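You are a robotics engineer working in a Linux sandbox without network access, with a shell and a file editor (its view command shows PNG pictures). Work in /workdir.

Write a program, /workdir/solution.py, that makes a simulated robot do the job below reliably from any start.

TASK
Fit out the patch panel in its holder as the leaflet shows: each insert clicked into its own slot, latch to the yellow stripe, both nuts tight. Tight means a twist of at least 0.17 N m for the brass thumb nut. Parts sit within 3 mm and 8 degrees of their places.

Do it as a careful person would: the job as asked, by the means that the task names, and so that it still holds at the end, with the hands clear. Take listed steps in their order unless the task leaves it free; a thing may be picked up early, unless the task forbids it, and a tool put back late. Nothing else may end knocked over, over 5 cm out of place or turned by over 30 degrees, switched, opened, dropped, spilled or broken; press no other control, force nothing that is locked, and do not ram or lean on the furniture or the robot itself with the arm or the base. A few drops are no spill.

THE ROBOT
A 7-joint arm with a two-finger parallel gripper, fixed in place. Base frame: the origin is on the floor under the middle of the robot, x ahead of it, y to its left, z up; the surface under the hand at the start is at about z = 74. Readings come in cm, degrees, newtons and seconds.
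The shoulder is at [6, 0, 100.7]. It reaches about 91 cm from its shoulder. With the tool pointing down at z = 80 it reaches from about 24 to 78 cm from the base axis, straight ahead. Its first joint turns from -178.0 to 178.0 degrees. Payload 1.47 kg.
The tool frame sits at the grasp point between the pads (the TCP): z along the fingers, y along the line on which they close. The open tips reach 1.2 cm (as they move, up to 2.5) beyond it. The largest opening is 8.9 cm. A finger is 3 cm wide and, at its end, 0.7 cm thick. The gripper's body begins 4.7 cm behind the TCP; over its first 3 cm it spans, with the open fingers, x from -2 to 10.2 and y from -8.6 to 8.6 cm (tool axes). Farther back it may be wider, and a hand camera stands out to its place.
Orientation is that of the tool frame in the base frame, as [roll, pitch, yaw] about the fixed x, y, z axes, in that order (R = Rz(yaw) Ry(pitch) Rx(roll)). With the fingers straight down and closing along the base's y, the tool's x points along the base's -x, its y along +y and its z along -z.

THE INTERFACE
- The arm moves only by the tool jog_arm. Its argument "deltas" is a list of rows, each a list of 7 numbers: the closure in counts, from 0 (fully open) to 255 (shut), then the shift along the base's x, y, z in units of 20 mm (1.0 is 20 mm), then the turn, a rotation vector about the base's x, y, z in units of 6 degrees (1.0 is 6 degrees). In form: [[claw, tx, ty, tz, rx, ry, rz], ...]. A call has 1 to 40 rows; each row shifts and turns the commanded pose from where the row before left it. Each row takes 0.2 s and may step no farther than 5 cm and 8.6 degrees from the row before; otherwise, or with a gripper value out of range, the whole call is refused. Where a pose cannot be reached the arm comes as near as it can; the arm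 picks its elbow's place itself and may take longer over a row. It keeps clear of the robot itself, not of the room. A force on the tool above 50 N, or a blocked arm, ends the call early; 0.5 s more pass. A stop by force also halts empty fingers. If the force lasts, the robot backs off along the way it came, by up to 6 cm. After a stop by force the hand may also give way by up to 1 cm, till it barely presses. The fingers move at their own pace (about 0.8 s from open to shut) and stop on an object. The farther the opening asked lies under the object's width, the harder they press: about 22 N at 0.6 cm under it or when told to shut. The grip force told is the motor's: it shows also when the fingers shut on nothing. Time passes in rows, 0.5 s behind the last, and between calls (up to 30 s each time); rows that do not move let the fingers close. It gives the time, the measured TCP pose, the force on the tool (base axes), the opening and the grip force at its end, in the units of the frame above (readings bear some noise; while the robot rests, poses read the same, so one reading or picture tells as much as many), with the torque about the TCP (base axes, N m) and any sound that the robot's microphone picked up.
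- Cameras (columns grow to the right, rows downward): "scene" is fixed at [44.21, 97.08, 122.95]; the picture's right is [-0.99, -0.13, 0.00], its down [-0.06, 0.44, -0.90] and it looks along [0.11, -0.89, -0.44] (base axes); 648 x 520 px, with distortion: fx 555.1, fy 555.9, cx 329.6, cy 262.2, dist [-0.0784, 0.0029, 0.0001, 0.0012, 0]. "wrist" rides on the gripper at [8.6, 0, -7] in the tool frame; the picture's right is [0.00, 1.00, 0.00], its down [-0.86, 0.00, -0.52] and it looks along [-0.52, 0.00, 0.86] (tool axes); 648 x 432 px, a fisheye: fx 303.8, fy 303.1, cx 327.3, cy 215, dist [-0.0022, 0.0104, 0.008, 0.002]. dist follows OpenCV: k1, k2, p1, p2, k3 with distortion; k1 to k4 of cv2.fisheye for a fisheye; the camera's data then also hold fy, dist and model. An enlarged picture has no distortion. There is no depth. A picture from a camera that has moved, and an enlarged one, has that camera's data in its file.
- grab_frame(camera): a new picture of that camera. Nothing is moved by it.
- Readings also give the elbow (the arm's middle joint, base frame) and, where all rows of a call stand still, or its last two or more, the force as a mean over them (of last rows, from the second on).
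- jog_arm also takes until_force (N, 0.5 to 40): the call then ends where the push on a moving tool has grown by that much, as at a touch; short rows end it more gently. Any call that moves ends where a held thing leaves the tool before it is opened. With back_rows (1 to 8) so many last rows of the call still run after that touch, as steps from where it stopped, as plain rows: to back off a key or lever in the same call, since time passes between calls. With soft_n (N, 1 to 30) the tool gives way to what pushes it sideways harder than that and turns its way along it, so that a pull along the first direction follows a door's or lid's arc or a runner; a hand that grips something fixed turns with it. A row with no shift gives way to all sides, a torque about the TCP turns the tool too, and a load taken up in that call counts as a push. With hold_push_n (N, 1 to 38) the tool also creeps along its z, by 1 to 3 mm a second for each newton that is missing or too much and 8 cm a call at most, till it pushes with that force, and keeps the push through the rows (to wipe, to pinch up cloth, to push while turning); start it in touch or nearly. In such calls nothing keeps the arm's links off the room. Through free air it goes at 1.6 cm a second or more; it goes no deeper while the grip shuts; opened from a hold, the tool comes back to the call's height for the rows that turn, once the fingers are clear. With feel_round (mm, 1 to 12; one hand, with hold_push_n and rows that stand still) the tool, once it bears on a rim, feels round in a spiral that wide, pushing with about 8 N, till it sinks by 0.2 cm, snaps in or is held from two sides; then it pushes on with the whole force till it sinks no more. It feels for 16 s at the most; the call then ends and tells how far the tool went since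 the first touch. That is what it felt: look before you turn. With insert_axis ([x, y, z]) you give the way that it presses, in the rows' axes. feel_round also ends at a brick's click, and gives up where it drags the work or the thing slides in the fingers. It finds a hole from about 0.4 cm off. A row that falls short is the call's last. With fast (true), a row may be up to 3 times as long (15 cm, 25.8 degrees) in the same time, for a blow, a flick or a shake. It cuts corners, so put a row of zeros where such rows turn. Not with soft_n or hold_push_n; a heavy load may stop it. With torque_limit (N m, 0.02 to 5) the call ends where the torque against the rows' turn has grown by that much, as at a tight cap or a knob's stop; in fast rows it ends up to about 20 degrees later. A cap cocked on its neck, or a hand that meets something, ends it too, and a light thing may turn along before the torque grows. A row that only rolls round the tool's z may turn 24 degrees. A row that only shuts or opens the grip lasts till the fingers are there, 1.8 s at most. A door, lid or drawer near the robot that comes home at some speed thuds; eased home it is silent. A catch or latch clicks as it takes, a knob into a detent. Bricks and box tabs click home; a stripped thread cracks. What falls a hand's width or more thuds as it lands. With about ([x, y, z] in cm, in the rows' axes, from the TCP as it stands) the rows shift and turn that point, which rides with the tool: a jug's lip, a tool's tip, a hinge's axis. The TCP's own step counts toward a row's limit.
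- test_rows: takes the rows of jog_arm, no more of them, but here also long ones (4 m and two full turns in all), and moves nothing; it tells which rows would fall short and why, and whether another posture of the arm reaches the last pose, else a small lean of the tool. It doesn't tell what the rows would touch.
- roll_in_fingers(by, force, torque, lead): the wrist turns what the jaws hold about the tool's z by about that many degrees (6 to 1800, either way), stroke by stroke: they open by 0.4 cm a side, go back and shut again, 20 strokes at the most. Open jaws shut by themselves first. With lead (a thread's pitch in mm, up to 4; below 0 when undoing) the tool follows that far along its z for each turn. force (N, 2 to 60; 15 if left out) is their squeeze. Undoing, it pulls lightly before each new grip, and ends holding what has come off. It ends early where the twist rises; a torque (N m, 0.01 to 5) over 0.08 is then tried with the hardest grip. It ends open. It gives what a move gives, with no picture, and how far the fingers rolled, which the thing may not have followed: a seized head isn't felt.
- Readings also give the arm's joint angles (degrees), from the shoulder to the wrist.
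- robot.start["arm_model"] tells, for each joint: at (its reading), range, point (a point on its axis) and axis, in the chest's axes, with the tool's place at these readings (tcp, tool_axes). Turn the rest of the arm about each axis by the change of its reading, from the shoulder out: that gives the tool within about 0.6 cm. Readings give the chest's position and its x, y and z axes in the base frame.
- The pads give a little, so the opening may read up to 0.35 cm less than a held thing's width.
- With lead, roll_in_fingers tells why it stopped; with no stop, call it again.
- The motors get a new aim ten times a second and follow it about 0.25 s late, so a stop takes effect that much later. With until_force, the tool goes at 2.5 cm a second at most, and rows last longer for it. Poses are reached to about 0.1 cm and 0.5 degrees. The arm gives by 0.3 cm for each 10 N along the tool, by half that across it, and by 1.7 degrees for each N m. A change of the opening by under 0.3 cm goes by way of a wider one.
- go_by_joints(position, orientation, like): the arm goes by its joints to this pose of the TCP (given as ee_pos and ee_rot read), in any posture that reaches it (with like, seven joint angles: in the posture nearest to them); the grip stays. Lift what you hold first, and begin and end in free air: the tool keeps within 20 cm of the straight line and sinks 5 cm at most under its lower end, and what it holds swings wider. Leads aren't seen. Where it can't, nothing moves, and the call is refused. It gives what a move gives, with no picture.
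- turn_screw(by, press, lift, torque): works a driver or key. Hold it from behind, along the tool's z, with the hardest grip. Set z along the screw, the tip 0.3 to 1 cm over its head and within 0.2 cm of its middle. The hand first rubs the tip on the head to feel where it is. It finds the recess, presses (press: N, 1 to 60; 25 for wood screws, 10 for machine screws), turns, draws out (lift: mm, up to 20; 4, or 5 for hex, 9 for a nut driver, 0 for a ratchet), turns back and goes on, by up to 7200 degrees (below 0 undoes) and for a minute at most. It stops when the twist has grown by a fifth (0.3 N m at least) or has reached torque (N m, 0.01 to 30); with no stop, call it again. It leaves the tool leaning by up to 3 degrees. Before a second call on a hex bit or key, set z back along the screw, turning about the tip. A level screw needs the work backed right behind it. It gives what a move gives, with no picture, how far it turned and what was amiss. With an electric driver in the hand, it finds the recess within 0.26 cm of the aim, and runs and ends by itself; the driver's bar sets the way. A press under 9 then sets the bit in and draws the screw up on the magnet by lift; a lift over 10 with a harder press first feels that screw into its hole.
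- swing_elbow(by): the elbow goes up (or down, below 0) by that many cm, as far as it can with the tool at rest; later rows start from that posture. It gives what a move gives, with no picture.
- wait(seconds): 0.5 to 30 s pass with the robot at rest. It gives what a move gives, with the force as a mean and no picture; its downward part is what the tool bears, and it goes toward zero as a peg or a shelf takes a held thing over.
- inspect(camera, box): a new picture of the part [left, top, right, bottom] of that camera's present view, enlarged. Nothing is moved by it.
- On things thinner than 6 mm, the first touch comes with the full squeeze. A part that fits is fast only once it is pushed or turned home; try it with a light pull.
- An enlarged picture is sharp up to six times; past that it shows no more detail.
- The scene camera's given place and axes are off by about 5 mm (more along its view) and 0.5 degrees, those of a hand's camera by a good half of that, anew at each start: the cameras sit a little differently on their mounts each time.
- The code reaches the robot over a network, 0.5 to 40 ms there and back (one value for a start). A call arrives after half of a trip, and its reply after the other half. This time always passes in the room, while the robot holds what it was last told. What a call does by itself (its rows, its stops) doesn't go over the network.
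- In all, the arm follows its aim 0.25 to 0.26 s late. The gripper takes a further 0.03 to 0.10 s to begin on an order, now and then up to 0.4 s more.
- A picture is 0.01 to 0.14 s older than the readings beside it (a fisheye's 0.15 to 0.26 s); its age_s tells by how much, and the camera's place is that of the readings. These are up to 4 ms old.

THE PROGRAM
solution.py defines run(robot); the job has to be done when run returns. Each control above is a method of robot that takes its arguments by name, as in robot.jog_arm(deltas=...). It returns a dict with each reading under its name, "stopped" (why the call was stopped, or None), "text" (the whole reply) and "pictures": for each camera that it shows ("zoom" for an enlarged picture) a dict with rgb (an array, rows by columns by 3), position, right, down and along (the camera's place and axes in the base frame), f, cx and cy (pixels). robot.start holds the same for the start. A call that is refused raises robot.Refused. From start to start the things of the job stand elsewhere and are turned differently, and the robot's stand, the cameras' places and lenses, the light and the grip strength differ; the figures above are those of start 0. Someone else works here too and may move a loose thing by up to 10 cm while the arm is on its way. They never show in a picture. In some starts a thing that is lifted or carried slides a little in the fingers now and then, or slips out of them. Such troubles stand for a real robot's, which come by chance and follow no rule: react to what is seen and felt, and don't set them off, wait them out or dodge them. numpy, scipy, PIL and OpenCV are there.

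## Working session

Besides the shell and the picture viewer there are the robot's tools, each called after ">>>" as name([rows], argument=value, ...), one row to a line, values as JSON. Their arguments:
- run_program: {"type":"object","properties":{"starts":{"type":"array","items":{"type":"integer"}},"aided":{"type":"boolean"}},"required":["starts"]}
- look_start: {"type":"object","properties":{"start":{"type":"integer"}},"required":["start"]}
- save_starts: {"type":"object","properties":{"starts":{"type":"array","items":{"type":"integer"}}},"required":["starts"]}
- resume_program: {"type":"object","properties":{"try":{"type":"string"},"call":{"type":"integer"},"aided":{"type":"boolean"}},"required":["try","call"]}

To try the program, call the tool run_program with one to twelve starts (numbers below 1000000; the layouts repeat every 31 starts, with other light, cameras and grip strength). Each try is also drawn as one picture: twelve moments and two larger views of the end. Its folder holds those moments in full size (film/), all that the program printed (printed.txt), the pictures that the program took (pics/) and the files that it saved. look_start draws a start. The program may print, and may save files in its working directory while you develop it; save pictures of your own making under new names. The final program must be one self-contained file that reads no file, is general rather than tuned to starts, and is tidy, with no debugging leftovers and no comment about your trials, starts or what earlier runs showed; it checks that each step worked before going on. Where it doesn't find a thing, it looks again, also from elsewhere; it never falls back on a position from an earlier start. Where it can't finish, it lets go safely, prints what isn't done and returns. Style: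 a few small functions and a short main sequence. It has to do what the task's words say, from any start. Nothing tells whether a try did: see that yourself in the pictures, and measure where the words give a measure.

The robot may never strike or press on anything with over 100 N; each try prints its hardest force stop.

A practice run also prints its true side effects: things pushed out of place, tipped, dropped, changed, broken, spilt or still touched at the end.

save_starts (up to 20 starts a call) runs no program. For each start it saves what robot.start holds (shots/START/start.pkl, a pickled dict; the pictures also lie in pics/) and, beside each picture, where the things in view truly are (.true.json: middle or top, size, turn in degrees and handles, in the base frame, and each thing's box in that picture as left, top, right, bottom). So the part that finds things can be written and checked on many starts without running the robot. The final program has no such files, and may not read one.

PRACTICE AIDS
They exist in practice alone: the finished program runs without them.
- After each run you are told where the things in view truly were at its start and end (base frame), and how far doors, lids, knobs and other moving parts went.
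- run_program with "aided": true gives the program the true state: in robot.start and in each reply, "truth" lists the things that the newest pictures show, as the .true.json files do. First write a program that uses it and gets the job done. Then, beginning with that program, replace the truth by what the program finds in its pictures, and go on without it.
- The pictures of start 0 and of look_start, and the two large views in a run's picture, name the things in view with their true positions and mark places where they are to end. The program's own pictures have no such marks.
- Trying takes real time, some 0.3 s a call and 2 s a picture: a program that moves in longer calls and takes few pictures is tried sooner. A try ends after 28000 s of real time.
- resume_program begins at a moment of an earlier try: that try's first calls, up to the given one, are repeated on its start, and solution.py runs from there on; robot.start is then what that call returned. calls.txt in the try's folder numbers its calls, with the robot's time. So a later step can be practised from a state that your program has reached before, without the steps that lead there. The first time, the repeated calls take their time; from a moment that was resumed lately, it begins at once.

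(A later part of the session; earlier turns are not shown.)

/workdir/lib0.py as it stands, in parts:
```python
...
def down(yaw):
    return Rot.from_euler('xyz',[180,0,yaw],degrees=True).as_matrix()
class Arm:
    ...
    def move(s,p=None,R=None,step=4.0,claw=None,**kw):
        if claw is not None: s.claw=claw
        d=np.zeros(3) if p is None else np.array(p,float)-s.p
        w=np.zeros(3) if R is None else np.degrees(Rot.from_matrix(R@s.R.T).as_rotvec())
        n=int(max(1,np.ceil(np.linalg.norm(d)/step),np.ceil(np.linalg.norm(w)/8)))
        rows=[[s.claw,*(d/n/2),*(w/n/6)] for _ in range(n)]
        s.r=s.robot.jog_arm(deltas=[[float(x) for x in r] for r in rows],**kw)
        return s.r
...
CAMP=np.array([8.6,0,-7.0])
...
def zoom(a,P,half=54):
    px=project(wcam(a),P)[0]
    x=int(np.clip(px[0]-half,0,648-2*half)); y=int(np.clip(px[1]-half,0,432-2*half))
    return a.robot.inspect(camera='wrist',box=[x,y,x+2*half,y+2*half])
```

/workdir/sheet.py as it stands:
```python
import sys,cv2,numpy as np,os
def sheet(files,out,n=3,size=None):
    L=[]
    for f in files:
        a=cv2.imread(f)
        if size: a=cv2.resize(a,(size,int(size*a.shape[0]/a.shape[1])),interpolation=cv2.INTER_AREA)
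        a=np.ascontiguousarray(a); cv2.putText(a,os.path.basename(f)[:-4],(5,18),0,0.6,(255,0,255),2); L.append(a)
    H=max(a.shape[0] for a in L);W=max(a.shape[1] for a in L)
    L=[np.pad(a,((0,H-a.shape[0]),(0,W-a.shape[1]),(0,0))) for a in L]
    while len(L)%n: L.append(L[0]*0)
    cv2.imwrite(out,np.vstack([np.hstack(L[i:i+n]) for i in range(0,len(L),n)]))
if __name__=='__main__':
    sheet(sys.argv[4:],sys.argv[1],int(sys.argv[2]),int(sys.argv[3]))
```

View /workdir/tmp/a.png

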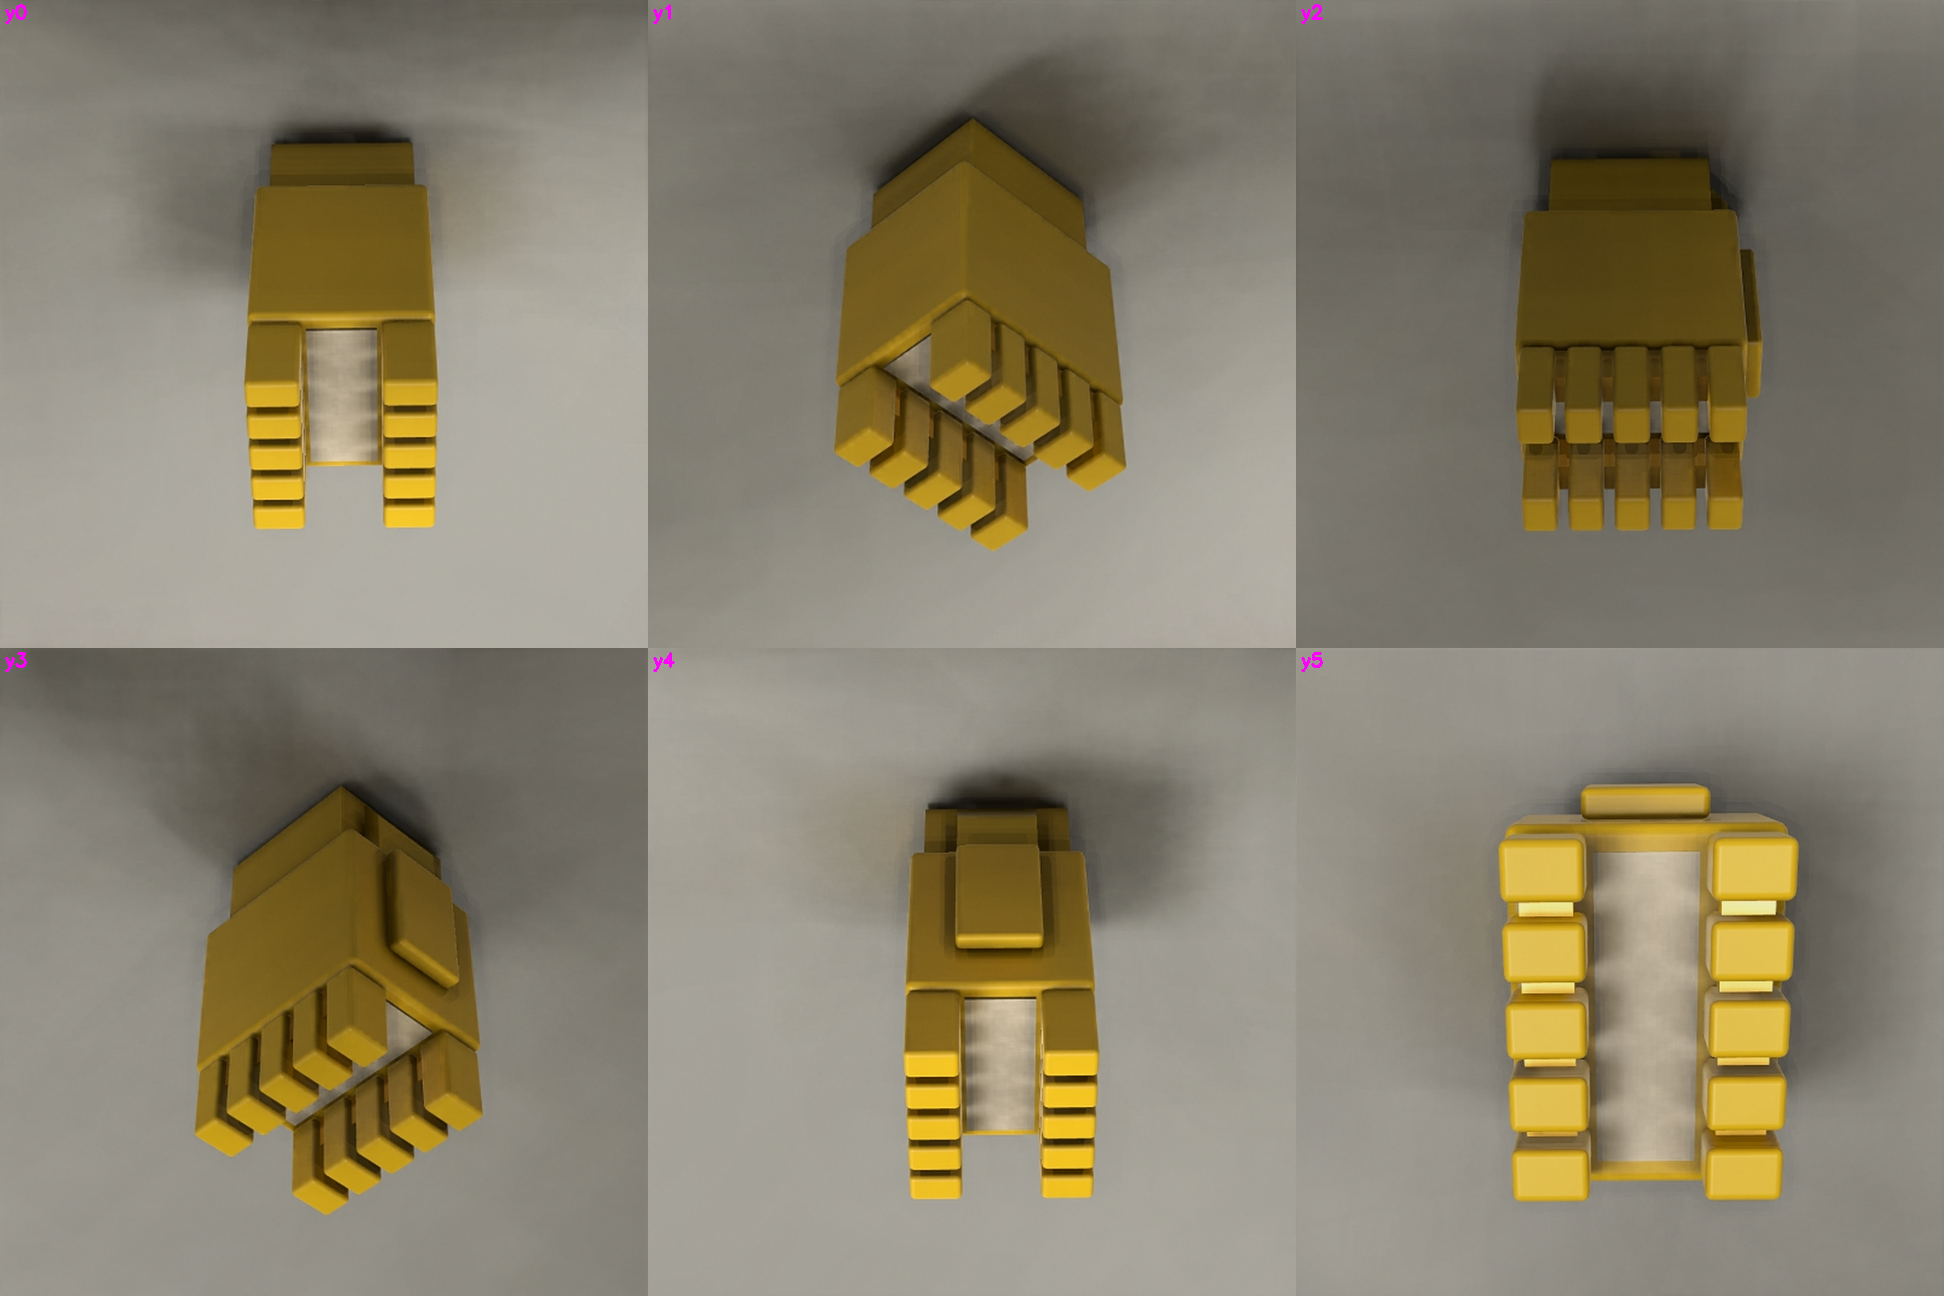

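View /workdir/tmp/b.png

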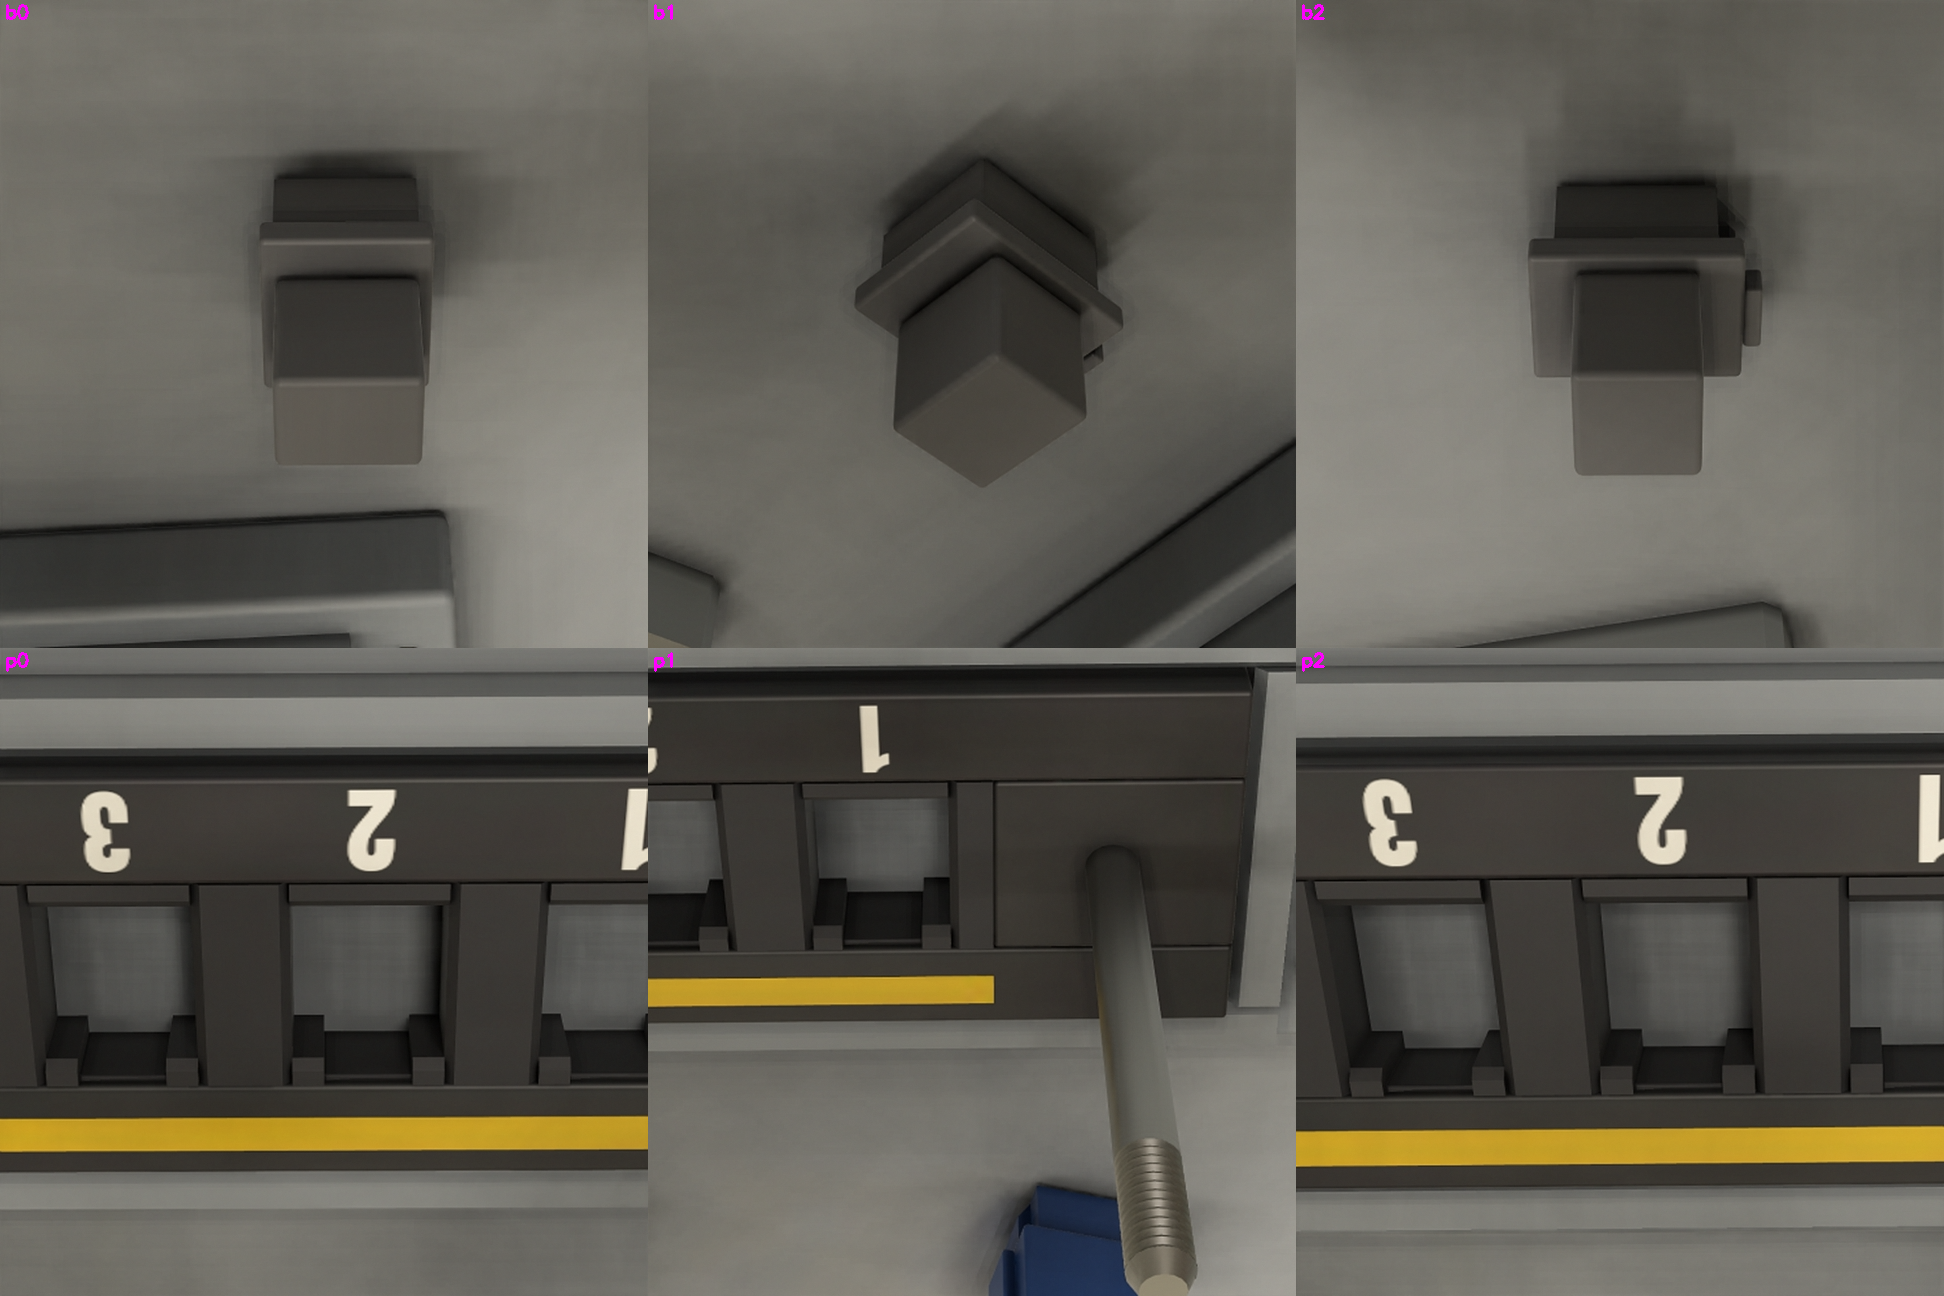

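```bash
cd /workdir; cat lib0.py > solution.py; cat >> solution.py <<'E'
def run(robot):
    a=Arm(robot)
    def s(t): 
        r=a.r; print(t,r['time_s'],r['ee_pos'],r['ee_rot'],r['joint angles'],r['width'],r['ft_force'],r['stopped'])
    a.r=robot.go_by_joints(position=[55,11,95],orientation=[180,0,90],like=[12,10,0,90,0,80,-78]); s('gbj'); print(a.r['text'])
    a.r=robot.wait(seconds=1); s('w')
    a.r=robot.jog_arm(deltas=[[0,0,0,0,0,0,0]]); s('zero')
    a.r=robot.jog_arm(deltas=[[0,0,0,0,0,0,0]]); s('zero')
    a.r=robot.jog_arm(deltas=[[0,5/2,0,0,0,0,0],[0,5/2,0,0,0,0,0]]); s('x+10')
    a.r=robot.jog_arm(deltas=[[0,0,0,0,0,0,0]]); s('zero')
    a.r=robot.wait(seconds=1); s('w')
    a.r=robot.wait(seconds=1); s('w')
    for d in (0.02,0.02,0.02,0.02,-0.02,-0.02,-0.02,-0.02,0.1,0.1,-0.1,-0.1):
        a.r=robot.jog_arm(deltas=[[0,d/2,0,0,0,0,0]]); s('x %g'%d)
    for d in (0.02,0.02,0.02,0.02,-0.02,-0.02,-0.02,-0.02,0.1,0.1,-0.1,-0.1):
        a.r=robot.jog_arm(deltas=[[0,0,d/2,0,0,0,0]]); s('y %g'%d)
    for d in (0.2,0.2,0.2,-0.2,-0.2,-0.2):
        a.r=robot.jog_arm(deltas=[[0,0,0,0,0,0,d/6]]); s('rz %g'%d)
    for c in (50,100,150,200,230,255,0):
        a.r=robot.jog_arm(deltas=[[c,0,0,0,0,0,0]]); s('claw %g'%c)
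        if c in(150,200,255): robot.grab_frame(camera='wrist')
    print(robot.test_rows(deltas=[[0,10,0,0,0,0,0]]))
    print(robot.test_rows(deltas=[[0,1,0,0,0,0,0]]))
    def look(P,yaw,dist,tilt,half):
        R=down(yaw)@Rot.from_euler('y',tilt,degrees=True).as_matrix()
        d=np.array([-0.3,0,0.954])
        p=np.array(P)-R@d*dist-R@CAMP
        a.move(p,R); a.r=robot.wait(seconds=0.6); s('look')
        z=zoom(a,P,half)
    P=[72.5,11,76.4]
    look(P,90,25,0,130)
    look(P,135,25,0,130)
    look(P,170,25,0,130)
    look(P,90,22,15,140)
    look(P,90,25,-20,130)
    a.move([62,11,95],down(0))
    look(P,-90,25,0,130)
    look(P,-140,25,0,130)
    look([72.5,15.8,76.4],-90,17,0,54)
    look([72.5,6.2,76.4],-90,17,0,54)
    look([72.5,22,79],-90,17,0,64)
    look([72.5,0,79],-130,17,0,64)
    look([72.5,11,76.4],-130,17,0,54)
E
```

```text
(no output)
```

>>> run_program(starts=[1], aided=true)

```text
start 1: the program ran to its end; ended at 79 s after 87 calls; force stops 0; side effects: none; picture: runs/007_start1/film.png
truly, at the start (base frame, cm): cable bar middle [53.7, 15.7, 74.5], turned 9.0 degrees; long spacer middle [57.1, 37.0, 75.8], turned -138.0 degrees; long spacer middle [64.0, -7.2, 75.8], turned -107.0 degrees; blue keystone jack middle [80.4, 22.1, 75.6], turned 165.0 degrees; yellow keystone jack middle [50.5, 6.3, 75.6], turned -64.0 degrees; blank insert middle [80.0, 14.5, 75.2], turned -41.0 degrees; red keystone jack middle [76.9, 37.1, 75.6], turned 110.0 degrees; green keystone jack middle [65.0, 3.5, 75.6], turned 117.0 degrees; white keystone jack middle [80.5, 8.4, 75.6], turned 161.0 degrees; blank insert middle [64.5, 24.7, 75.2], turned -94.0 degrees; orange keystone jack middle [62.7, 9.1, 75.6], turned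 30.0 degrees; brass thumb nut middle [66.5, 32.5, 74.7], turned -169.0 degrees; brass thumb nut middle [82.0, -6.3, 74.7], turned 70.0 degrees; patch panel middle [72.5, 11.0, 78.6], turned -90.0 degrees
truly, at the end (base frame, cm): cable bar middle [53.7, 15.7, 74.5], turned 9.0 degrees; long spacer middle [57.1, 37.0, 75.8], turned -138.0 degrees; long spacer middle [64.0, -7.2, 75.8], turned -107.0 degrees; blue keystone jack middle [80.4, 22.1, 75.6], turned 165.0 degrees; yellow keystone jack middle [50.5, 6.3, 75.6], turned -64.0 degrees; blank insert middle [80.0, 14.5, 75.2], turned -41.0 degrees; red keystone jack middle [76.9, 37.1, 75.6], turned 110.0 degrees; green keystone jack middle [65.0, 3.5, 75.6], turned 117.0 degrees; white keystone jack middle [80.5, 8.4, 75.6], turned 161.0 degrees; blank insert middle [64.5, 24.7, 75.2], turned -94.0 degrees; orange keystone jack middle [62.7, 9.1, 75.6], turned 30.0 degrees; brass thumb nut middle [66.5, 32.5, 74.7], turned -169.0 degrees; brass thumb nut middle [82.0, -6.3, 74.7], turned 70.0 degrees; patch panel middle [72.5, 11.0, 78.6], turned -90.0 degrees; patch panel leaflet middle [96.8, 14.3, 87.3], turned -87.0 degrees; first orange patch plug middle [74.1, -27.7, 74.5], turned -90.0 degrees
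: [74.0, 77.3]}, {'name': 'blank insert', 'centre': [64.5, 24.7, 75.2], 'size': [1.7, 2.3, 2.5], 'yaw': -94.0, 'tilt': 0, 'foot_top_z': [74.0, 76.5]}, {'name': 'orange keystone jack', 'centre': [62.7, 9.1, 75.6], 'size': [1.7, 2.3, 3.3], 'yaw': 30.0, 'tilt': 0, 'foot_top_z': [74.0, 77.3]}, {'name': 'brass thumb nut', 'centre': [66.5, 32.5, 74.7], 'size': [2.4, 2.4, 1.4], 'yaw': -169.0, 'tilt': 0, 'foot_top_z': [74.0, 75.4]}, {'name': 'brass thumb nut', 'centre': [82.0, -6.3, 74.7], 'size': [2.4, 2.4, 1.4], 'yaw': 70.0, 'tilt': 0, 'foot_top_z': [74.0, 75.4]}, {'name': 'patch panel', 'centre': [72.5, 11.0, 78.6], 'size': [25.4, 4.4, 6.8], 'yaw': -90.0, 'tilt': 0, 'foot_top_z': [75.2, 82.0]}, {'name': 'patch panel leaflet', 'centre': [96.8, 14.3, 87.3], 'size': [42.0, 19.3, 26.5], 'yaw': -87.0, 'tilt': 0, 'foot_top_z': [74.0, 100.5]}, {'name': 'first orange patch plug', 'centre': [74.1, -27.7, 74.5], 'size': [1.3, 1.0, 4.5], 'yaw': -90.0, 'tilt': 90, 'foot_top_z': [74.0, 75.0]}], 'pictures': {}}
look 41.5 [72.44, 9.92, 93.43] [-179.8, 0.1, 89.8] [8.4, 45.4, 0.3, 56.3, -0.3, 78.5, -81.2] 8.82 [-0.3, 0.1, 0.8] None
look 44.3 [73.33, 10.22, 93.19] [179.8, 0.0, 134.9] [4.6, 48.4, 8.2, 52.0, -6.1, 79.8, -123.8] 8.82 [0.8, 0.0, 0.0] None
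look 47.7 [73.56, 10.74, 93.15] [180.0, -0.1, 170.1] [2.6, 50.5, 13.9, 49.0, -10.8, 81.5, -156.9] 8.82 [0.3, 0.1, -0.1] None
look 51.6 [72.61, 5.54, 89.41] [-179.8, -14.8, 90.0] [-4.7, 44.6, 7.5, 65.8, 10.1, 70.1, -92.8] 8.82 [0.7, -0.8, -0.4] None
look 55.0 [72.32, 15.57, 92.5] [179.8, 20.0, 90.0] [21.4, 63.8, -5.2, 26.7, -14.3, 95.9, -72.0] 8.82 [-0.4, -0.5, -1.3] None
look 62.7 [72.59, 12.28, 93.23] [179.7, 0.0, -89.8] [23.0, 49.7, -25.8, 52.7, 19.6, 81.4, 92.3] 8.82 [0.2, 0.1, 0.6] None
look 65.7 [73.29, 11.67, 93.36] [-179.8, 0.3, -140.1] [24.6, 52.3, -32.4, 50.0, 25.4, 82.8, 140.2] 8.82 [-0.8, -0.2, 0.3] None
look 69.0 [72.57, 19.31, 85.64] [179.6, -0.1, -89.8] [27.1, 56.4, -22.7, 52.8, 19.6, 74.2, 98.3] 8.82 [-0.1, -0.9, -0.1] None
look 71.4 [72.45, 9.58, 85.54] [-179.7, -0.2, -90.3] [24.1, 49.8, -26.4, 66.3, 21.2, 68.2, 88.5] 8.82 [0.8, 0.1, 0.1] None
look 74.0 [72.49, 25.53, 88.08] [179.9, 0.1, -90.0] [26.3, 67.4, -21.9, 27.7, 20.3, 86.8, 106.3] 8.82 [-0.2, 1.0, 0.2] None
look 77.0 [74.84, 2.72, 88.31] [-179.9, -0.1, -129.8] [16.7, 54.8, -29.8, 53.5, 24.5, 76.8, 122.3] 8.82 [0.1, -0.2, -0.1] None
look 79.2 [74.74, 13.56, 85.71] [-179.9, 0.1, -129.9] [23.4, 59.5, -27.9, 48.6, 24.5, 76.3, 132.2] 8.82 [-0.5, -0.2, -0.3] None
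```

```bash
cd /workdir; cut -c1-330 runs/007_start1/printed.txt | head -75; ls runs/007_start1/pics/*.png | xargs -n1 basename | tr '\n' ' '; python3 sheet.py tmp/a.png 4 480 runs/007_start1/pics/*zoom.png
```

```text
gbj 2.3 [55.04, 10.96, 94.99] [-179.9, -0.1, 90.0] [11.7, 7.2, 0.9, 111.2, 0.0, 61.7, -77.5] 8.88 [0.3, 0.0, 0.0] None
time_s: 2.3
ee_pos: [55.04, 10.96, 94.99]
ee_rot: [-179.9, -0.1, 90.0]
ft_force: [0.3, 0.0, 0.0]
ft_torque: [-0.01, 0.02, 0.02]
width: 8.88
gripper_force: 0.1
joint angles: [11.7, 7.2, 0.9, 111.2, 0.0, 61.7, -77.5]
elbow: [14.5, 1.9, 129.11]
chest position: [-0.01, -0.0, 100.7]
chest axes: [[1.0, 0.0, 0.0], [0.0, 1.0, 0.0], [0.0, 0.0, 1.0]]
w 3.8 [55.01, 10.98, 95.04] [-180.0, -0.1, 90.2] [11.8, 7.1, 0.8, 111.3, 0.0, 61.7, -77.6] 8.88 [0.3, -0.1, 0.3] None
zero 4.5 [55.01, 10.98, 95.03] [-180.0, -0.1, 90.2] [11.8, 7.1, 0.8, 111.3, 0.0, 61.7, -77.6] 8.88 [-0.1, -0.3, 0.4] None
zero 5.2 [55.01, 10.98, 95.03] [-180.0, -0.1, 90.2] [11.8, 7.1, 0.8, 111.3, 0.0, 61.7, -77.6] 8.88 [-0.6, -0.5, 0.4] None
x+10 6.1 [65.06, 10.84, 94.79] [-179.8, -0.1, 90.2] [10.1, 26.5, 0.4, 84.6, 0.0, 69.1, -79.8] 8.88 [-0.1, -1.2, 0.5] None
zero 6.8 [64.96, 10.86, 94.72] [180.0, -0.1, 90.2] [10.1, 26.2, 0.4, 85.2, 0.0, 68.6, -79.8] 8.88 [0.3, 0.3, 0.1] None
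w 8.3 [64.96, 10.86, 94.72] [180.0, -0.1, 90.2] [10.1, 26.2, 0.4, 85.2, 0.0, 68.6, -79.8] 8.88 [-0.1, 0.2, -0.7] None
w 9.8 [64.96, 10.86, 94.72] [180.0, -0.1, 90.2] [10.1, 26.2, 0.4, 85.2, 0.0, 68.6, -79.8] 8.88 [-0.6, 0.9, 0.0] None
x 0.02 10.5 [65.04, 10.89, 94.85] [180.0, -0.1, 90.2] [10.1, 26.4, 0.4, 84.8, -0.1, 68.9, -79.7] 8.88 [0.2, 0.0, 0.4] None
x 0.02 11.3 [65.06, 10.9, 94.92] [180.0, -0.1, 90.2] [10.1, 26.3, 0.4, 84.7, -0.1, 69.0, -79.7] 8.88 [0.1, -0.5, 0.4] None
x 0.02 12.0 [65.06, 10.9, 94.93] [180.0, -0.1, 90.2] [10.1, 26.3, 0.4, 84.7, -0.1, 69.0, -79.7] 8.88 [0.2, -0.3, -1.0] None
x 0.02 12.7 [65.14, 10.96, 94.9] [-179.9, -0.1, 90.2] [10.1, 26.6, 0.4, 84.4, -0.1, 69.1, -79.7] 8.88 [-0.1, 0.3, -0.2] None
x -0.02 13.4 [65.08, 11.04, 95.0] [180.0, -0.1, 90.2] [10.2, 26.4, 0.4, 84.4, -0.1, 69.2, -79.6] 8.88 [0.4, -0.6, -0.4] None
x -0.02 14.1 [64.98, 10.97, 95.0] [180.0, -0.1, 90.2] [10.2, 26.2, 0.4, 84.7, -0.1, 69.1, -79.6] 8.88 [-0.4, -1.8, 0.2] None
x -0.02 14.8 [64.98, 10.98, 94.98] [180.0, -0.1, 90.2] [10.2, 26.2, 0.4, 84.7, -0.1, 69.1, -79.6] 8.88 [0.9, 0.0, 0.0] None
x -0.02 15.5 [64.98, 10.97, 94.99] [180.0, -0.1, 90.2] [10.2, 26.2, 0.4, 84.7, -0.1, 69.1, -79.6] 8.88 [0.7, -1.1, 0.0] None
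x 0.1 16.2 [65.08, 11.04, 94.98] [-179.9, -0.1, 90.2] [10.2, 26.4, 0.4, 84.4, -0.1, 69.2, -79.6] 8.88 [0.1, -0.2, -0.8] None
x 0.1 17.0 [65.16, 10.96, 94.98] [180.0, -0.1, 90.2] [10.1, 26.5, 0.4, 84.3, -0.1, 69.2, -79.7] 8.88 [0.7, -0.1, 0.6] None
x -0.1 17.7 [65.06, 11.03, 94.96] [180.0, -0.1, 90.2] [10.2, 26.4, 0.4, 84.5, -0.1, 69.1, -79.6] 8.88 [-0.2, 0.1, 0.2] None
x -0.1 18.4 [64.99, 10.96, 95.02] [180.0, -0.1, 90.2] [10.1, 26.2, 0.4, 84.8, -0.1, 69.1, -79.6] 8.88 [0.3, 0.0, -0.3] None
y 0.02 19.1 [65.04, 11.11, 95.0] [180.0, -0.1, 90.2] [10.2, 26.3, 0.5, 84.6, -0.1, 69.2, -79.5] 8.88 [0.1, 0.4, 0.2] None
y 0.02 19.8 [65.05, 11.09, 95.01] [180.0, -0.1, 90.2] [10.2, 26.3, 0.5, 84.6, -0.1, 69.2, -79.5] 8.88 [-0.7, 0.3, 0.0] None
y 0.02 20.5 [65.05, 11.09, 95.01] [180.0, -0.1, 90.2] [10.2, 26.3, 0.5, 84.6, -0.1, 69.2, -79.5] 8.88 [0.3, -0.2, -0.1] None
y 0.02 21.2 [65.05, 11.09, 95.01] [180.0, -0.1, 90.2] [10.2, 26.3, 0.5, 84.6, -0.1, 69.2, -79.5] 8.88 [0.4, 0.4, 0.7] None
y -0.02 21.9 [64.91, 11.01, 95.03] [180.0, -0.1, 90.2] [10.2, 26.1, 0.5, 84.9, -0.1, 69.0, -79.6] 8.88 [0.4, 1.1, 0.1] None
y -0.02 22.7 [65.01, 10.92, 94.91] [-179.9, -0.1, 90.2] [10.1, 26.2, 0.4, 84.8, -0.1, 69.0, -79.7] 8.88 [0.2, -0.1, -0.3] None
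y -0.02 23.4 [65.0, 10.92, 95.01] [180.0, -0.1, 90.2] [10.1, 26.2, 0.4, 84.7, -0.1, 69.1, -79.7] 8.88 [0.5, 0.7, 0.6] None
y -0.02 24.1 [65.0, 10.92, 95.0] [180.0, -0.1, 90.2] [10.1, 26.2, 0.4, 84.7, -0.1, 69.1, -79.7] 8.88 [0.9, -0.4, 0.6] None
y 0.1 24.8 [65.0, 11.08, 94.98] [180.0, -0.1, 90.2] [10.2, 26.3, 0.5, 84.6, -0.1, 69.1, -79.5] 8.88 [-0.1, -0.1, 0.3] None
y 0.1 25.5 [65.02, 11.25, 94.97] [-179.9, -0.1, 90.2] [10.3, 26.4, 0.5, 84.5, -0.1, 69.2, -79.4] 8.88 [-0.3, -0.1, 0.5] None
y -0.1 26.2 [64.99, 11.07, 94.97] [180.0, -0.1, 90.2] [10.2, 26.3, 0.5, 84.7, -0.1, 69.1, -79.5] 8.88 [0.2, 0.2, 0.9] None
y -0.1 26.9 [65.06, 11.0, 94.99] [180.0, -0.1, 90.2] [10.1, 26.4, 0.5, 84.5, -0.1, 69.1, -79.6] 8.88 [-1.1, -0.4, 0.2] None
rz 0.2 27.6 [65.06, 11.02, 94.99] [180.0, -0.1, 90.2] [10.1, 26.4, 0.5, 84.5, -0.1, 69.1, -79.6] 8.88 [0.0, -0.5, 0.5] None
rz 0.2 28.4 [65.06, 11.02, 94.99] [180.0, -0.1, 90.2] [10.1, 26.3, 0.5, 84.5, -0.1, 69.1, -79.6] 8.88 [0.1, 0.4, 0.3] None
rz 0.2 29.1 [65.06, 11.01, 94.99] [-180.0, -0.1, 90.7] [10.1, 26.4, 0.6, 84.5, -0.1, 69.1, -80.1] 8.88 [0.0, -0.5, 0.7] None
rz -0.2 29.8 [65.06, 11.01, 94.99] [-180.0, -0.1, 90.7] [10.1, 26.3, 0.6, 84.5, -0.1, 69.1, -80.1] 8.88 [-0.1, 0.5, -0.4] None
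rz -0.2 30.5 [65.06, 11.01, 94.99] [-180.0, -0.1, 90.2] [10.1, 26.3, 0.5, 84.5, -0.1, 69.1, -79.6] 8.88 [-0.3, 0.0, -0.3] None
rz -0.2 31.2 [65.06, 11.01, 94.99] [-180.0, -0.1, 90.2] [10.1, 26.3, 0.5, 84.5, -0.1, 69.1, -79.6] 8.88 [0.2, -0.7, 0.5] None
claw 50 32.3 [64.99, 11.07, 94.98] [-180.0, -0.1, 90.2] [10.2, 26.3, 0.5, 84.7, -0.1, 69.1, -79.5] 7.23 [0.3, -0.3, 0.4] None
claw 100 33.2 [64.99, 11.07, 94.98] [-180.0, -0.1, 90.2] [10.2, 26.3, 0.5, 84.6, -0.1, 69.1, -79.5] 5.4 [0.0, -0.2, 0.1] None
claw 150 34.4 [64.99, 11.07, 94.98] [-180.0, -0.1, 90.2] [10.2, 26.3, 0.5, 84.6, -0.1, 69.1, -79.5] 3.71 [-0.2, 0.6, -0.1] None
claw 200 35.3 [65.0, 11.06, 94.98] [-180.0, -0.1, 90.2] [10.2, 26.3, 0.5, 84.6, -0.1, 69.1, -79.5] 1.87 [0.1, 0.1, 0.0] None
claw 230 36.2 [64.99, 11.06, 94.98] [-180.0, -0.1, 90.2] [10.2, 26.3, 0.5, 84.6, -0.1, 69.1, -79.5] 0.74 [-0.2, 0.3, -0.1] None
claw 255 37.1 [65.0, 11.06, 94.98] [-180.0, -0.1, 90.2] [10.2, 26.3, 0.5, 84.6, -0.1, 69.1, -79.5] 0.01 [0.2, -0.7, -0.6] None
claw 0 38.7 [65.0, 11.06, 94.98] [-180.0, -0.1, 90.2] [10.2, 26.3, 0.5, 84.6, -0.1, 69.1, -79.5] 8.82 [-0.5, -0.8, -0.2] None
{'stopped': None, 'text': 'would fall short: row 1 (row 1: the arm is stretched; short by 10.3 cm and 0.0 degrees; no clear posture reaches the last pose from here)', 'would fall short': 'row 1 (row 1: the arm is stretched; short by 10.3 cm and 0.0 degrees; no clear posture reaches the last pose from here)', 'truth': [{'name': '
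{'stopped': None, 'text': 'every row is in reach', 'every row is in reach': '', 'truth': [{'name': 'cable bar', 'centre': [53.7, 15.7, 74.5], 'size': [24.6, 1.4, 1.0], 'yaw': 9.0, 'tilt': 0, 'foot_top_z': [74.0, 75.0]}, {'name': 'long spacer', 'centre': [57.1, 37.0, 75.8], 'size': [1.4, 1.4, 3.6], 'yaw': -138.0, 'tilt': 0, 'foot
look 41.5 [72.44, 9.92, 93.43] [-179.8, 0.1, 89.8] [8.4, 45.4, 0.3, 56.3, -0.3, 78.5, -81.2] 8.82 [-0.3, 0.1, 0.8] None
look 44.3 [73.33, 10.22, 93.19] [179.8, 0.0, 134.9] [4.6, 48.4, 8.2, 52.0, -6.1, 79.8, -123.8] 8.82 [0.8, 0.0, 0.0] None
look 47.7 [73.56, 10.74, 93.15] [180.0, -0.1, 170.1] [2.6, 50.5, 13.9, 49.0, -10.8, 81.5, -156.9] 8.82 [0.3, 0.1, -0.1] None
look 51.6 [72.61, 5.54, 89.41] [-179.8, -14.8, 90.0] [-4.7, 44.6, 7.5, 65.8, 10.1, 70.1, -92.8] 8.82 [0.7, -0.8, -0.4] None
look 55.0 [72.32, 15.57, 92.5] [179.8, 20.0, 90.0] [21.4, 63.8, -5.2, 26.7, -14.3, 95.9, -72.0] 8.82 [-0.4, -0.5, -1.3] None
look 62.7 [72.59, 12.28, 93.23] [179.7, 0.0, -89.8] [23.0, 49.7, -25.8, 52.7, 19.6, 81.4, 92.3] 8.82 [0.2, 0.1, 0.6] None
look 65.7 [73.29, 11.67, 93.36] [-179.8, 0.3, -140.1] [24.6, 52.3, -32.4, 50.0, 25.4, 82.8, 140.2] 8.82 [-0.8, -0.2, 0.3] None
look 69.0 [72.57, 19.31, 85.64] [179.6, -0.1, -89.8] [27.1, 56.4, -22.7, 52.8, 19.6, 74.2, 98.3] 8.82 [-0.1, -0.9, -0.1] None
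look 71.4 [72.45, 9.58, 85.54] [-179.7, -0.2, -90.3] [24.1, 49.8, -26.4, 66.3, 21.2, 68.2, 88.5] 8.82 [0.8, 0.1, 0.1] None
look 74.0 [72.49, 25.53, 88.08] [179.9, 0.1, -90.0] [26.3, 67.4, -21.9, 27.7, 20.3, 86.8, 106.3] 8.82 [-0.2, 1.0, 0.2] None
look 77.0 [74.84, 2.72, 88.31] [-179.9, -0.1, -129.8] [16.7, 54.8, -29.8, 53.5, 24.5, 76.8, 122.3] 8.82 [0.1, -0.2, -0.1] None
look 79.2 [74.74, 13.56, 85.71] [-179.9, 0.1, -129.9] [23.4, 59.5, -27.9, 48.6, 24.5, 76.3, 132.2] 8.82 [-0.5, -0.2, -0.3] None
000_scene.png 000_wrist.png 048_wrist.png 050_wrist.png 053_wrist.png 060_zoom.png 064_zoom.png 067_zoom.png 071_zoom.png 074_zoom.png 079_zoom.png 083_zoom.png 086_zoom.png 090_zoom.png 093_zoom.png 097_zoom.png 100_zoom.png 
```

View /workdir/tmp/a.png

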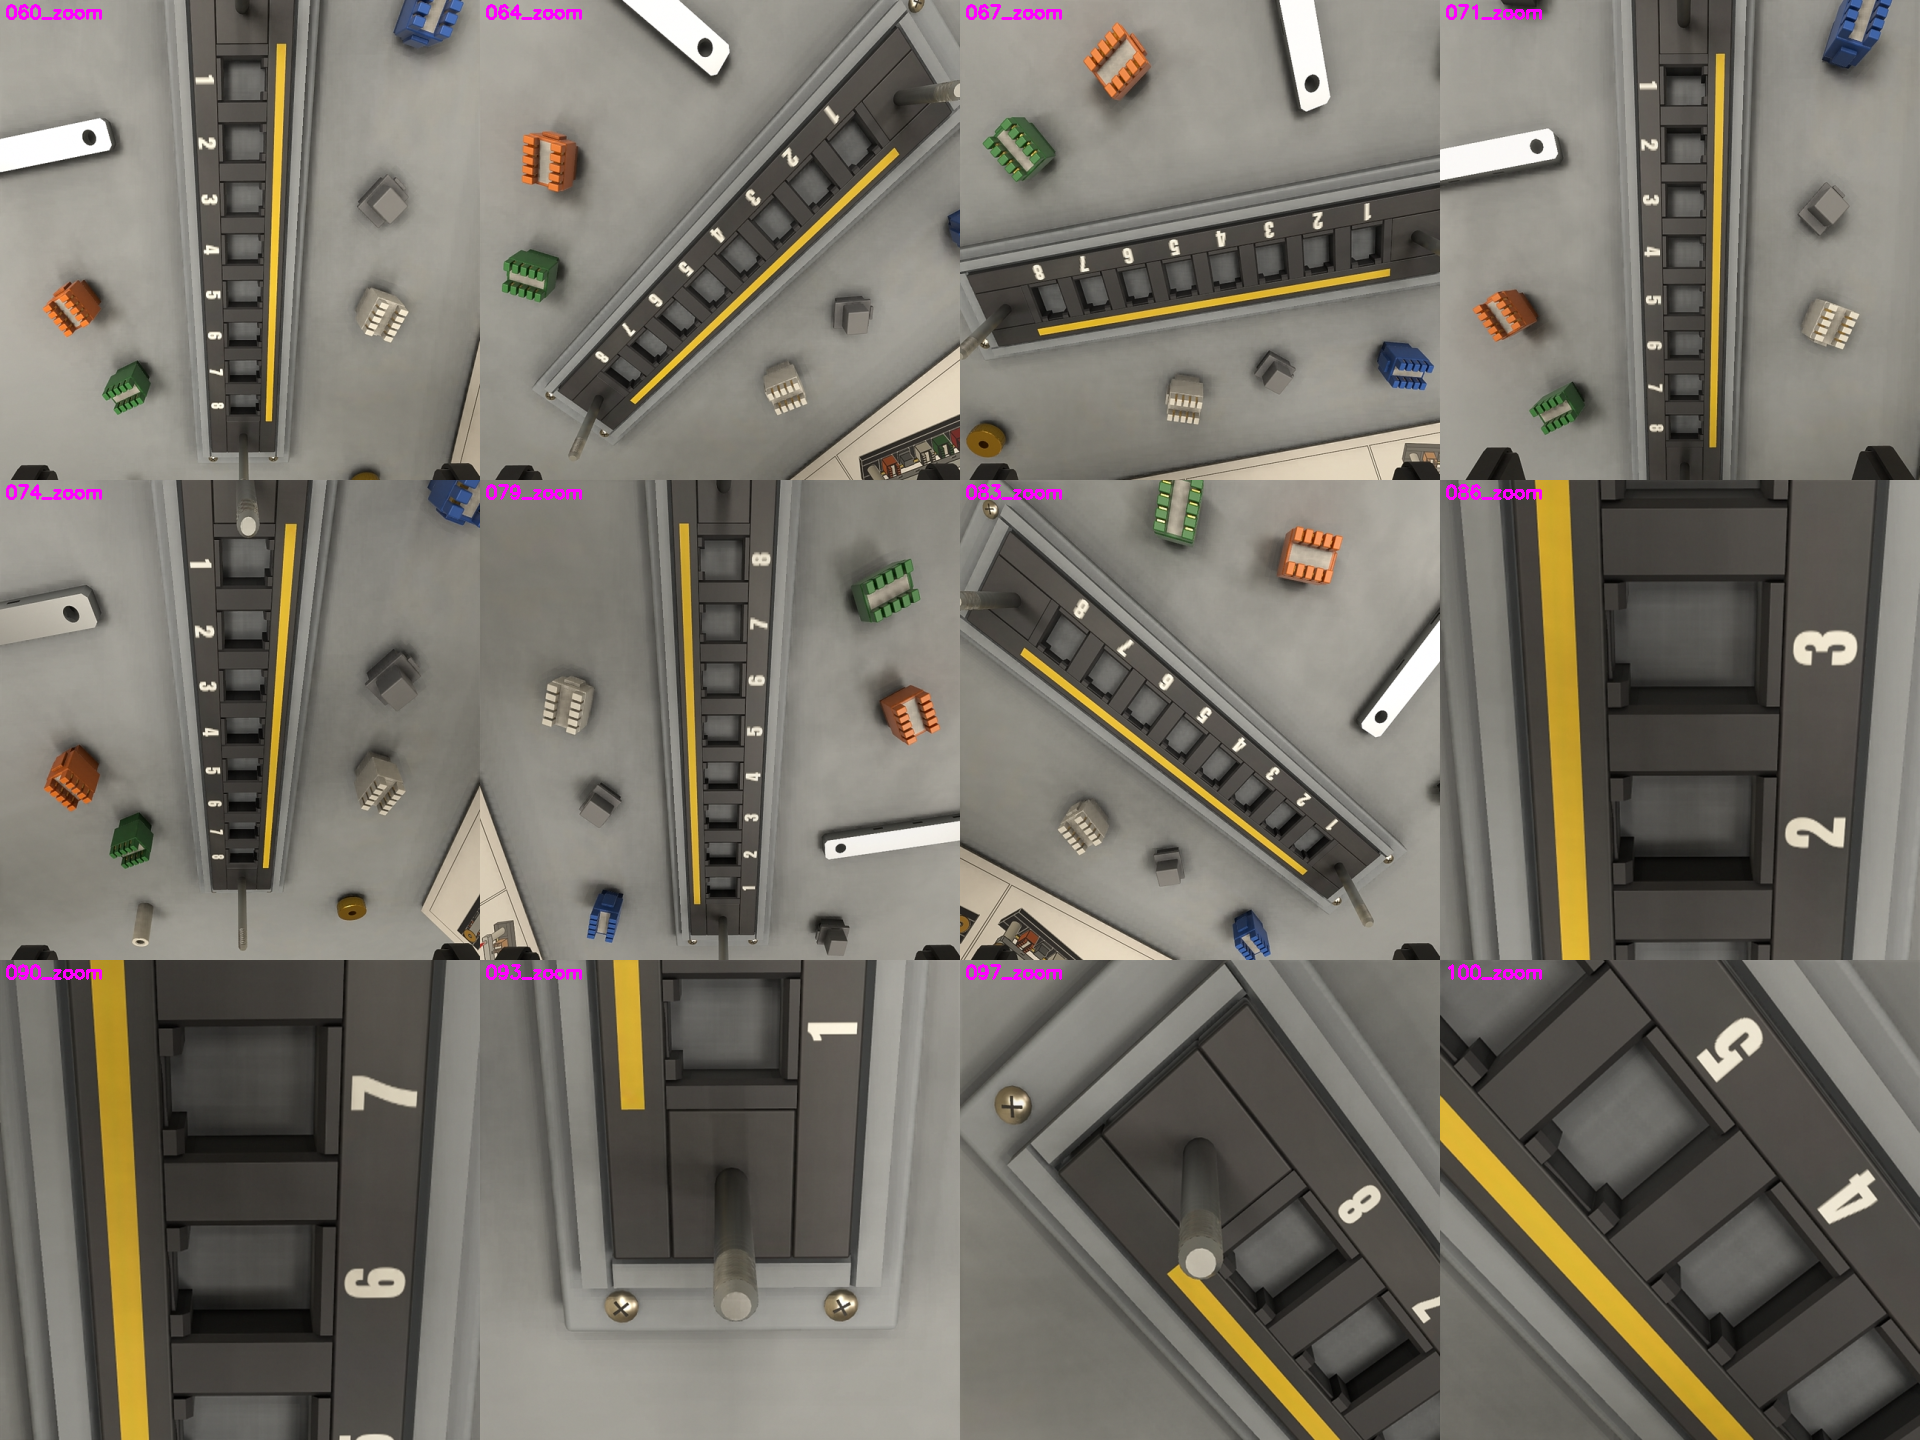

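```bash
cd /workdir; cat > dev.py <<'E'
import numpy as np, cv2, json, glob, pickle
from scipy.spatial.transform import Rotation as Rot
def load(f):
    d=json.load(open(f[:-4]+'.json'))
    for k in('position','right','down','along'): d[k]=np.array(d[k],float)
    d['rgb']=cv2.imread(f)[:,:,::-1].copy(); d['file']=f
    return d
def campose(c,fix):
    R=np.array([c['right'],c['down'],c['along']]).T
    u,_,vt=np.linalg.svd(R);R=u@vt
    return R@Rot.from_rotvec(fix[3:]).as_matrix(), c['position']+R@fix[:3]
def proj(c,fix,P):
    R,t=campose(c,fix); q=(np.atleast_2d(P)-t)@R
    return q[:,:2]/q[:,2:]*c['f']+[c['cx'],c['cy']]
def back(c,fix,px,z):
    R,t=campose(c,fix); px=np.atleast_2d(px).astype(float)
    d=np.c_[(px-[c['cx'],c['cy']])/c['f'],np.ones(len(px))]@R.T
    return t+d*((z-t[2])/d[:,2])[:,None]
def ortho(c,fix,centre,yaw,w,h,res,z):
    xs=(np.arange(int(w/res))+.5)*res-w/2; ys=h/2-(np.arange(int(h/res))+.5)*res
    X,Y=np.meshgrid(xs,ys); a=np.radians(yaw)
    P=np.stack([centre[0]+X*np.cos(a)-Y*np.sin(a),centre[1]+X*np.sin(a)+Y*np.cos(a),X*0+z],-1)
    m=proj(c,fix,P.reshape(-1,3)).reshape(*X.shape,2).astype(np.float32)
    return cv2.remap(c['rgb'],m[...,0],m[...,1],cv2.INTER_LINEAR)
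E
cat > tmp/ba.py <<'E'
import sys; sys.path.insert(0,'.')
from dev import *
from scipy.optimize import least_squares
V=[load(f) for f in sorted(glob.glob('runs/007_start1/pics/*zoom.png'))]
def W(p): return np.array([72.5+p[1],11-p[0],p[2]])
P0=np.array([W([-8.4+2.4*i,-1.6,76.4]) for i in range(8)])
fix=np.zeros(6)
obs=[]
for vi,c in enumerate(V):
    g=c['rgb'].min(2).astype(float)
    for i,p in enumerate(P0):
        px=proj(c,fix,p)[0]
        s=c['f']/np.linalg.norm(p-c['position'])
        m=(g>150).astype(np.uint8)
        n,l,st,ce=cv2.connectedComponentsWithStats(m)
        best=None
        for k in range(1,n):
            x,y,w,h,a=st[k]
            if x<3 or y<3 or x+w>645 or y+h>645: continue
            if not 0.05<a/s/s<0.5: continue
            d=np.linalg.norm(ce[k]-px)/s
            if d<0.8 and (best is None or d<best[0]): best=(d,k)
        if best:
            mm=cv2.dilate((l==best[1]).astype(np.uint8),np.ones((5,5)))>0
            lo=np.median(g[(cv2.dilate(mm.astype(np.uint8),np.ones((5,5)))>0)&~mm]); hi=np.percentile(g[l==best[1]],70)
            w=np.clip((g-lo)/(hi-lo),0,1)*mm
            yy,xx=np.nonzero(mm); ww=w[yy,xx]
            obs.append((vi,i,np.array([xx@ww,yy@ww])/ww.sum()))
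print(len(obs))
def res(x):
    P=x[6:].reshape(-1,3)
    return np.concatenate([proj(V[v],x[:6],P[i])[0]-px for v,i,px in obs])
r=least_squares(res,np.r_[fix,P0.ravel()],loss='soft_l1')
print(r.x[:3],np.degrees(r.x[3:6])); print(np.round(r.x[6:].reshape(-1,3),3))
e=r.fun.reshape(-1,2)
for v in range(len(V)):
    k=[j for j,o in enumerate(obs) if o[0]==v]
    if k: print(v,len(k),np.round(e[k].mean(0),2),np.round(e[k].std(0),2),'px/cm',round(V[v]['f']/np.linalg.norm(P0[4]-V[v]['position'])))
np.save('tmp/fix1.npy',r.x[:6])
E
python3 tmp/ba.py
```

```text
59
[-0.197408    0.06926056  0.50662489] [0.15463979 0.14610663 0.18471238]
[[70.888 19.754 76.134]
 [70.851 17.264 76.224]
 [70.861 14.768 76.221]
 [70.866 12.249 76.174]
 [70.878  9.767 76.171]
 [70.886  7.284 76.224]
 [70.956  4.792 76.222]
 [70.902  2.276 76.203]]
0 7 [-0.21  0.45] [0.15 0.08] px/cm 23
1 7 [-0.33 -0.08] [0.21 0.1 ] px/cm 24
2 8 [-0.15  0.12] [0.21 0.25] px/cm 24
3 8 [ 0.13 -0.36] [0.29 0.28] px/cm 24
4 7 [ 0.24 -0.4 ] [0.1  0.18] px/cm 23
5 7 [0.37 0.26] [0.19 0.4 ] px/cm 24
6 7 [ 0.05 -0.06] [0.23 0.35] px/cm 24
7 2 [-0.22 -0.3 ] [0.04 0.01] px/cm 102
8 2 [ 0.22 -0.19] [0.09 0.  ] px/cm 91
9 1 [0.35 0.09] [0. 0.] px/cm 70
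10 1 [-0.04  0.12] [0. 0.] px/cm 59
11 2 [-0.17  0.52] [0.03 0.02] px/cm 100
```

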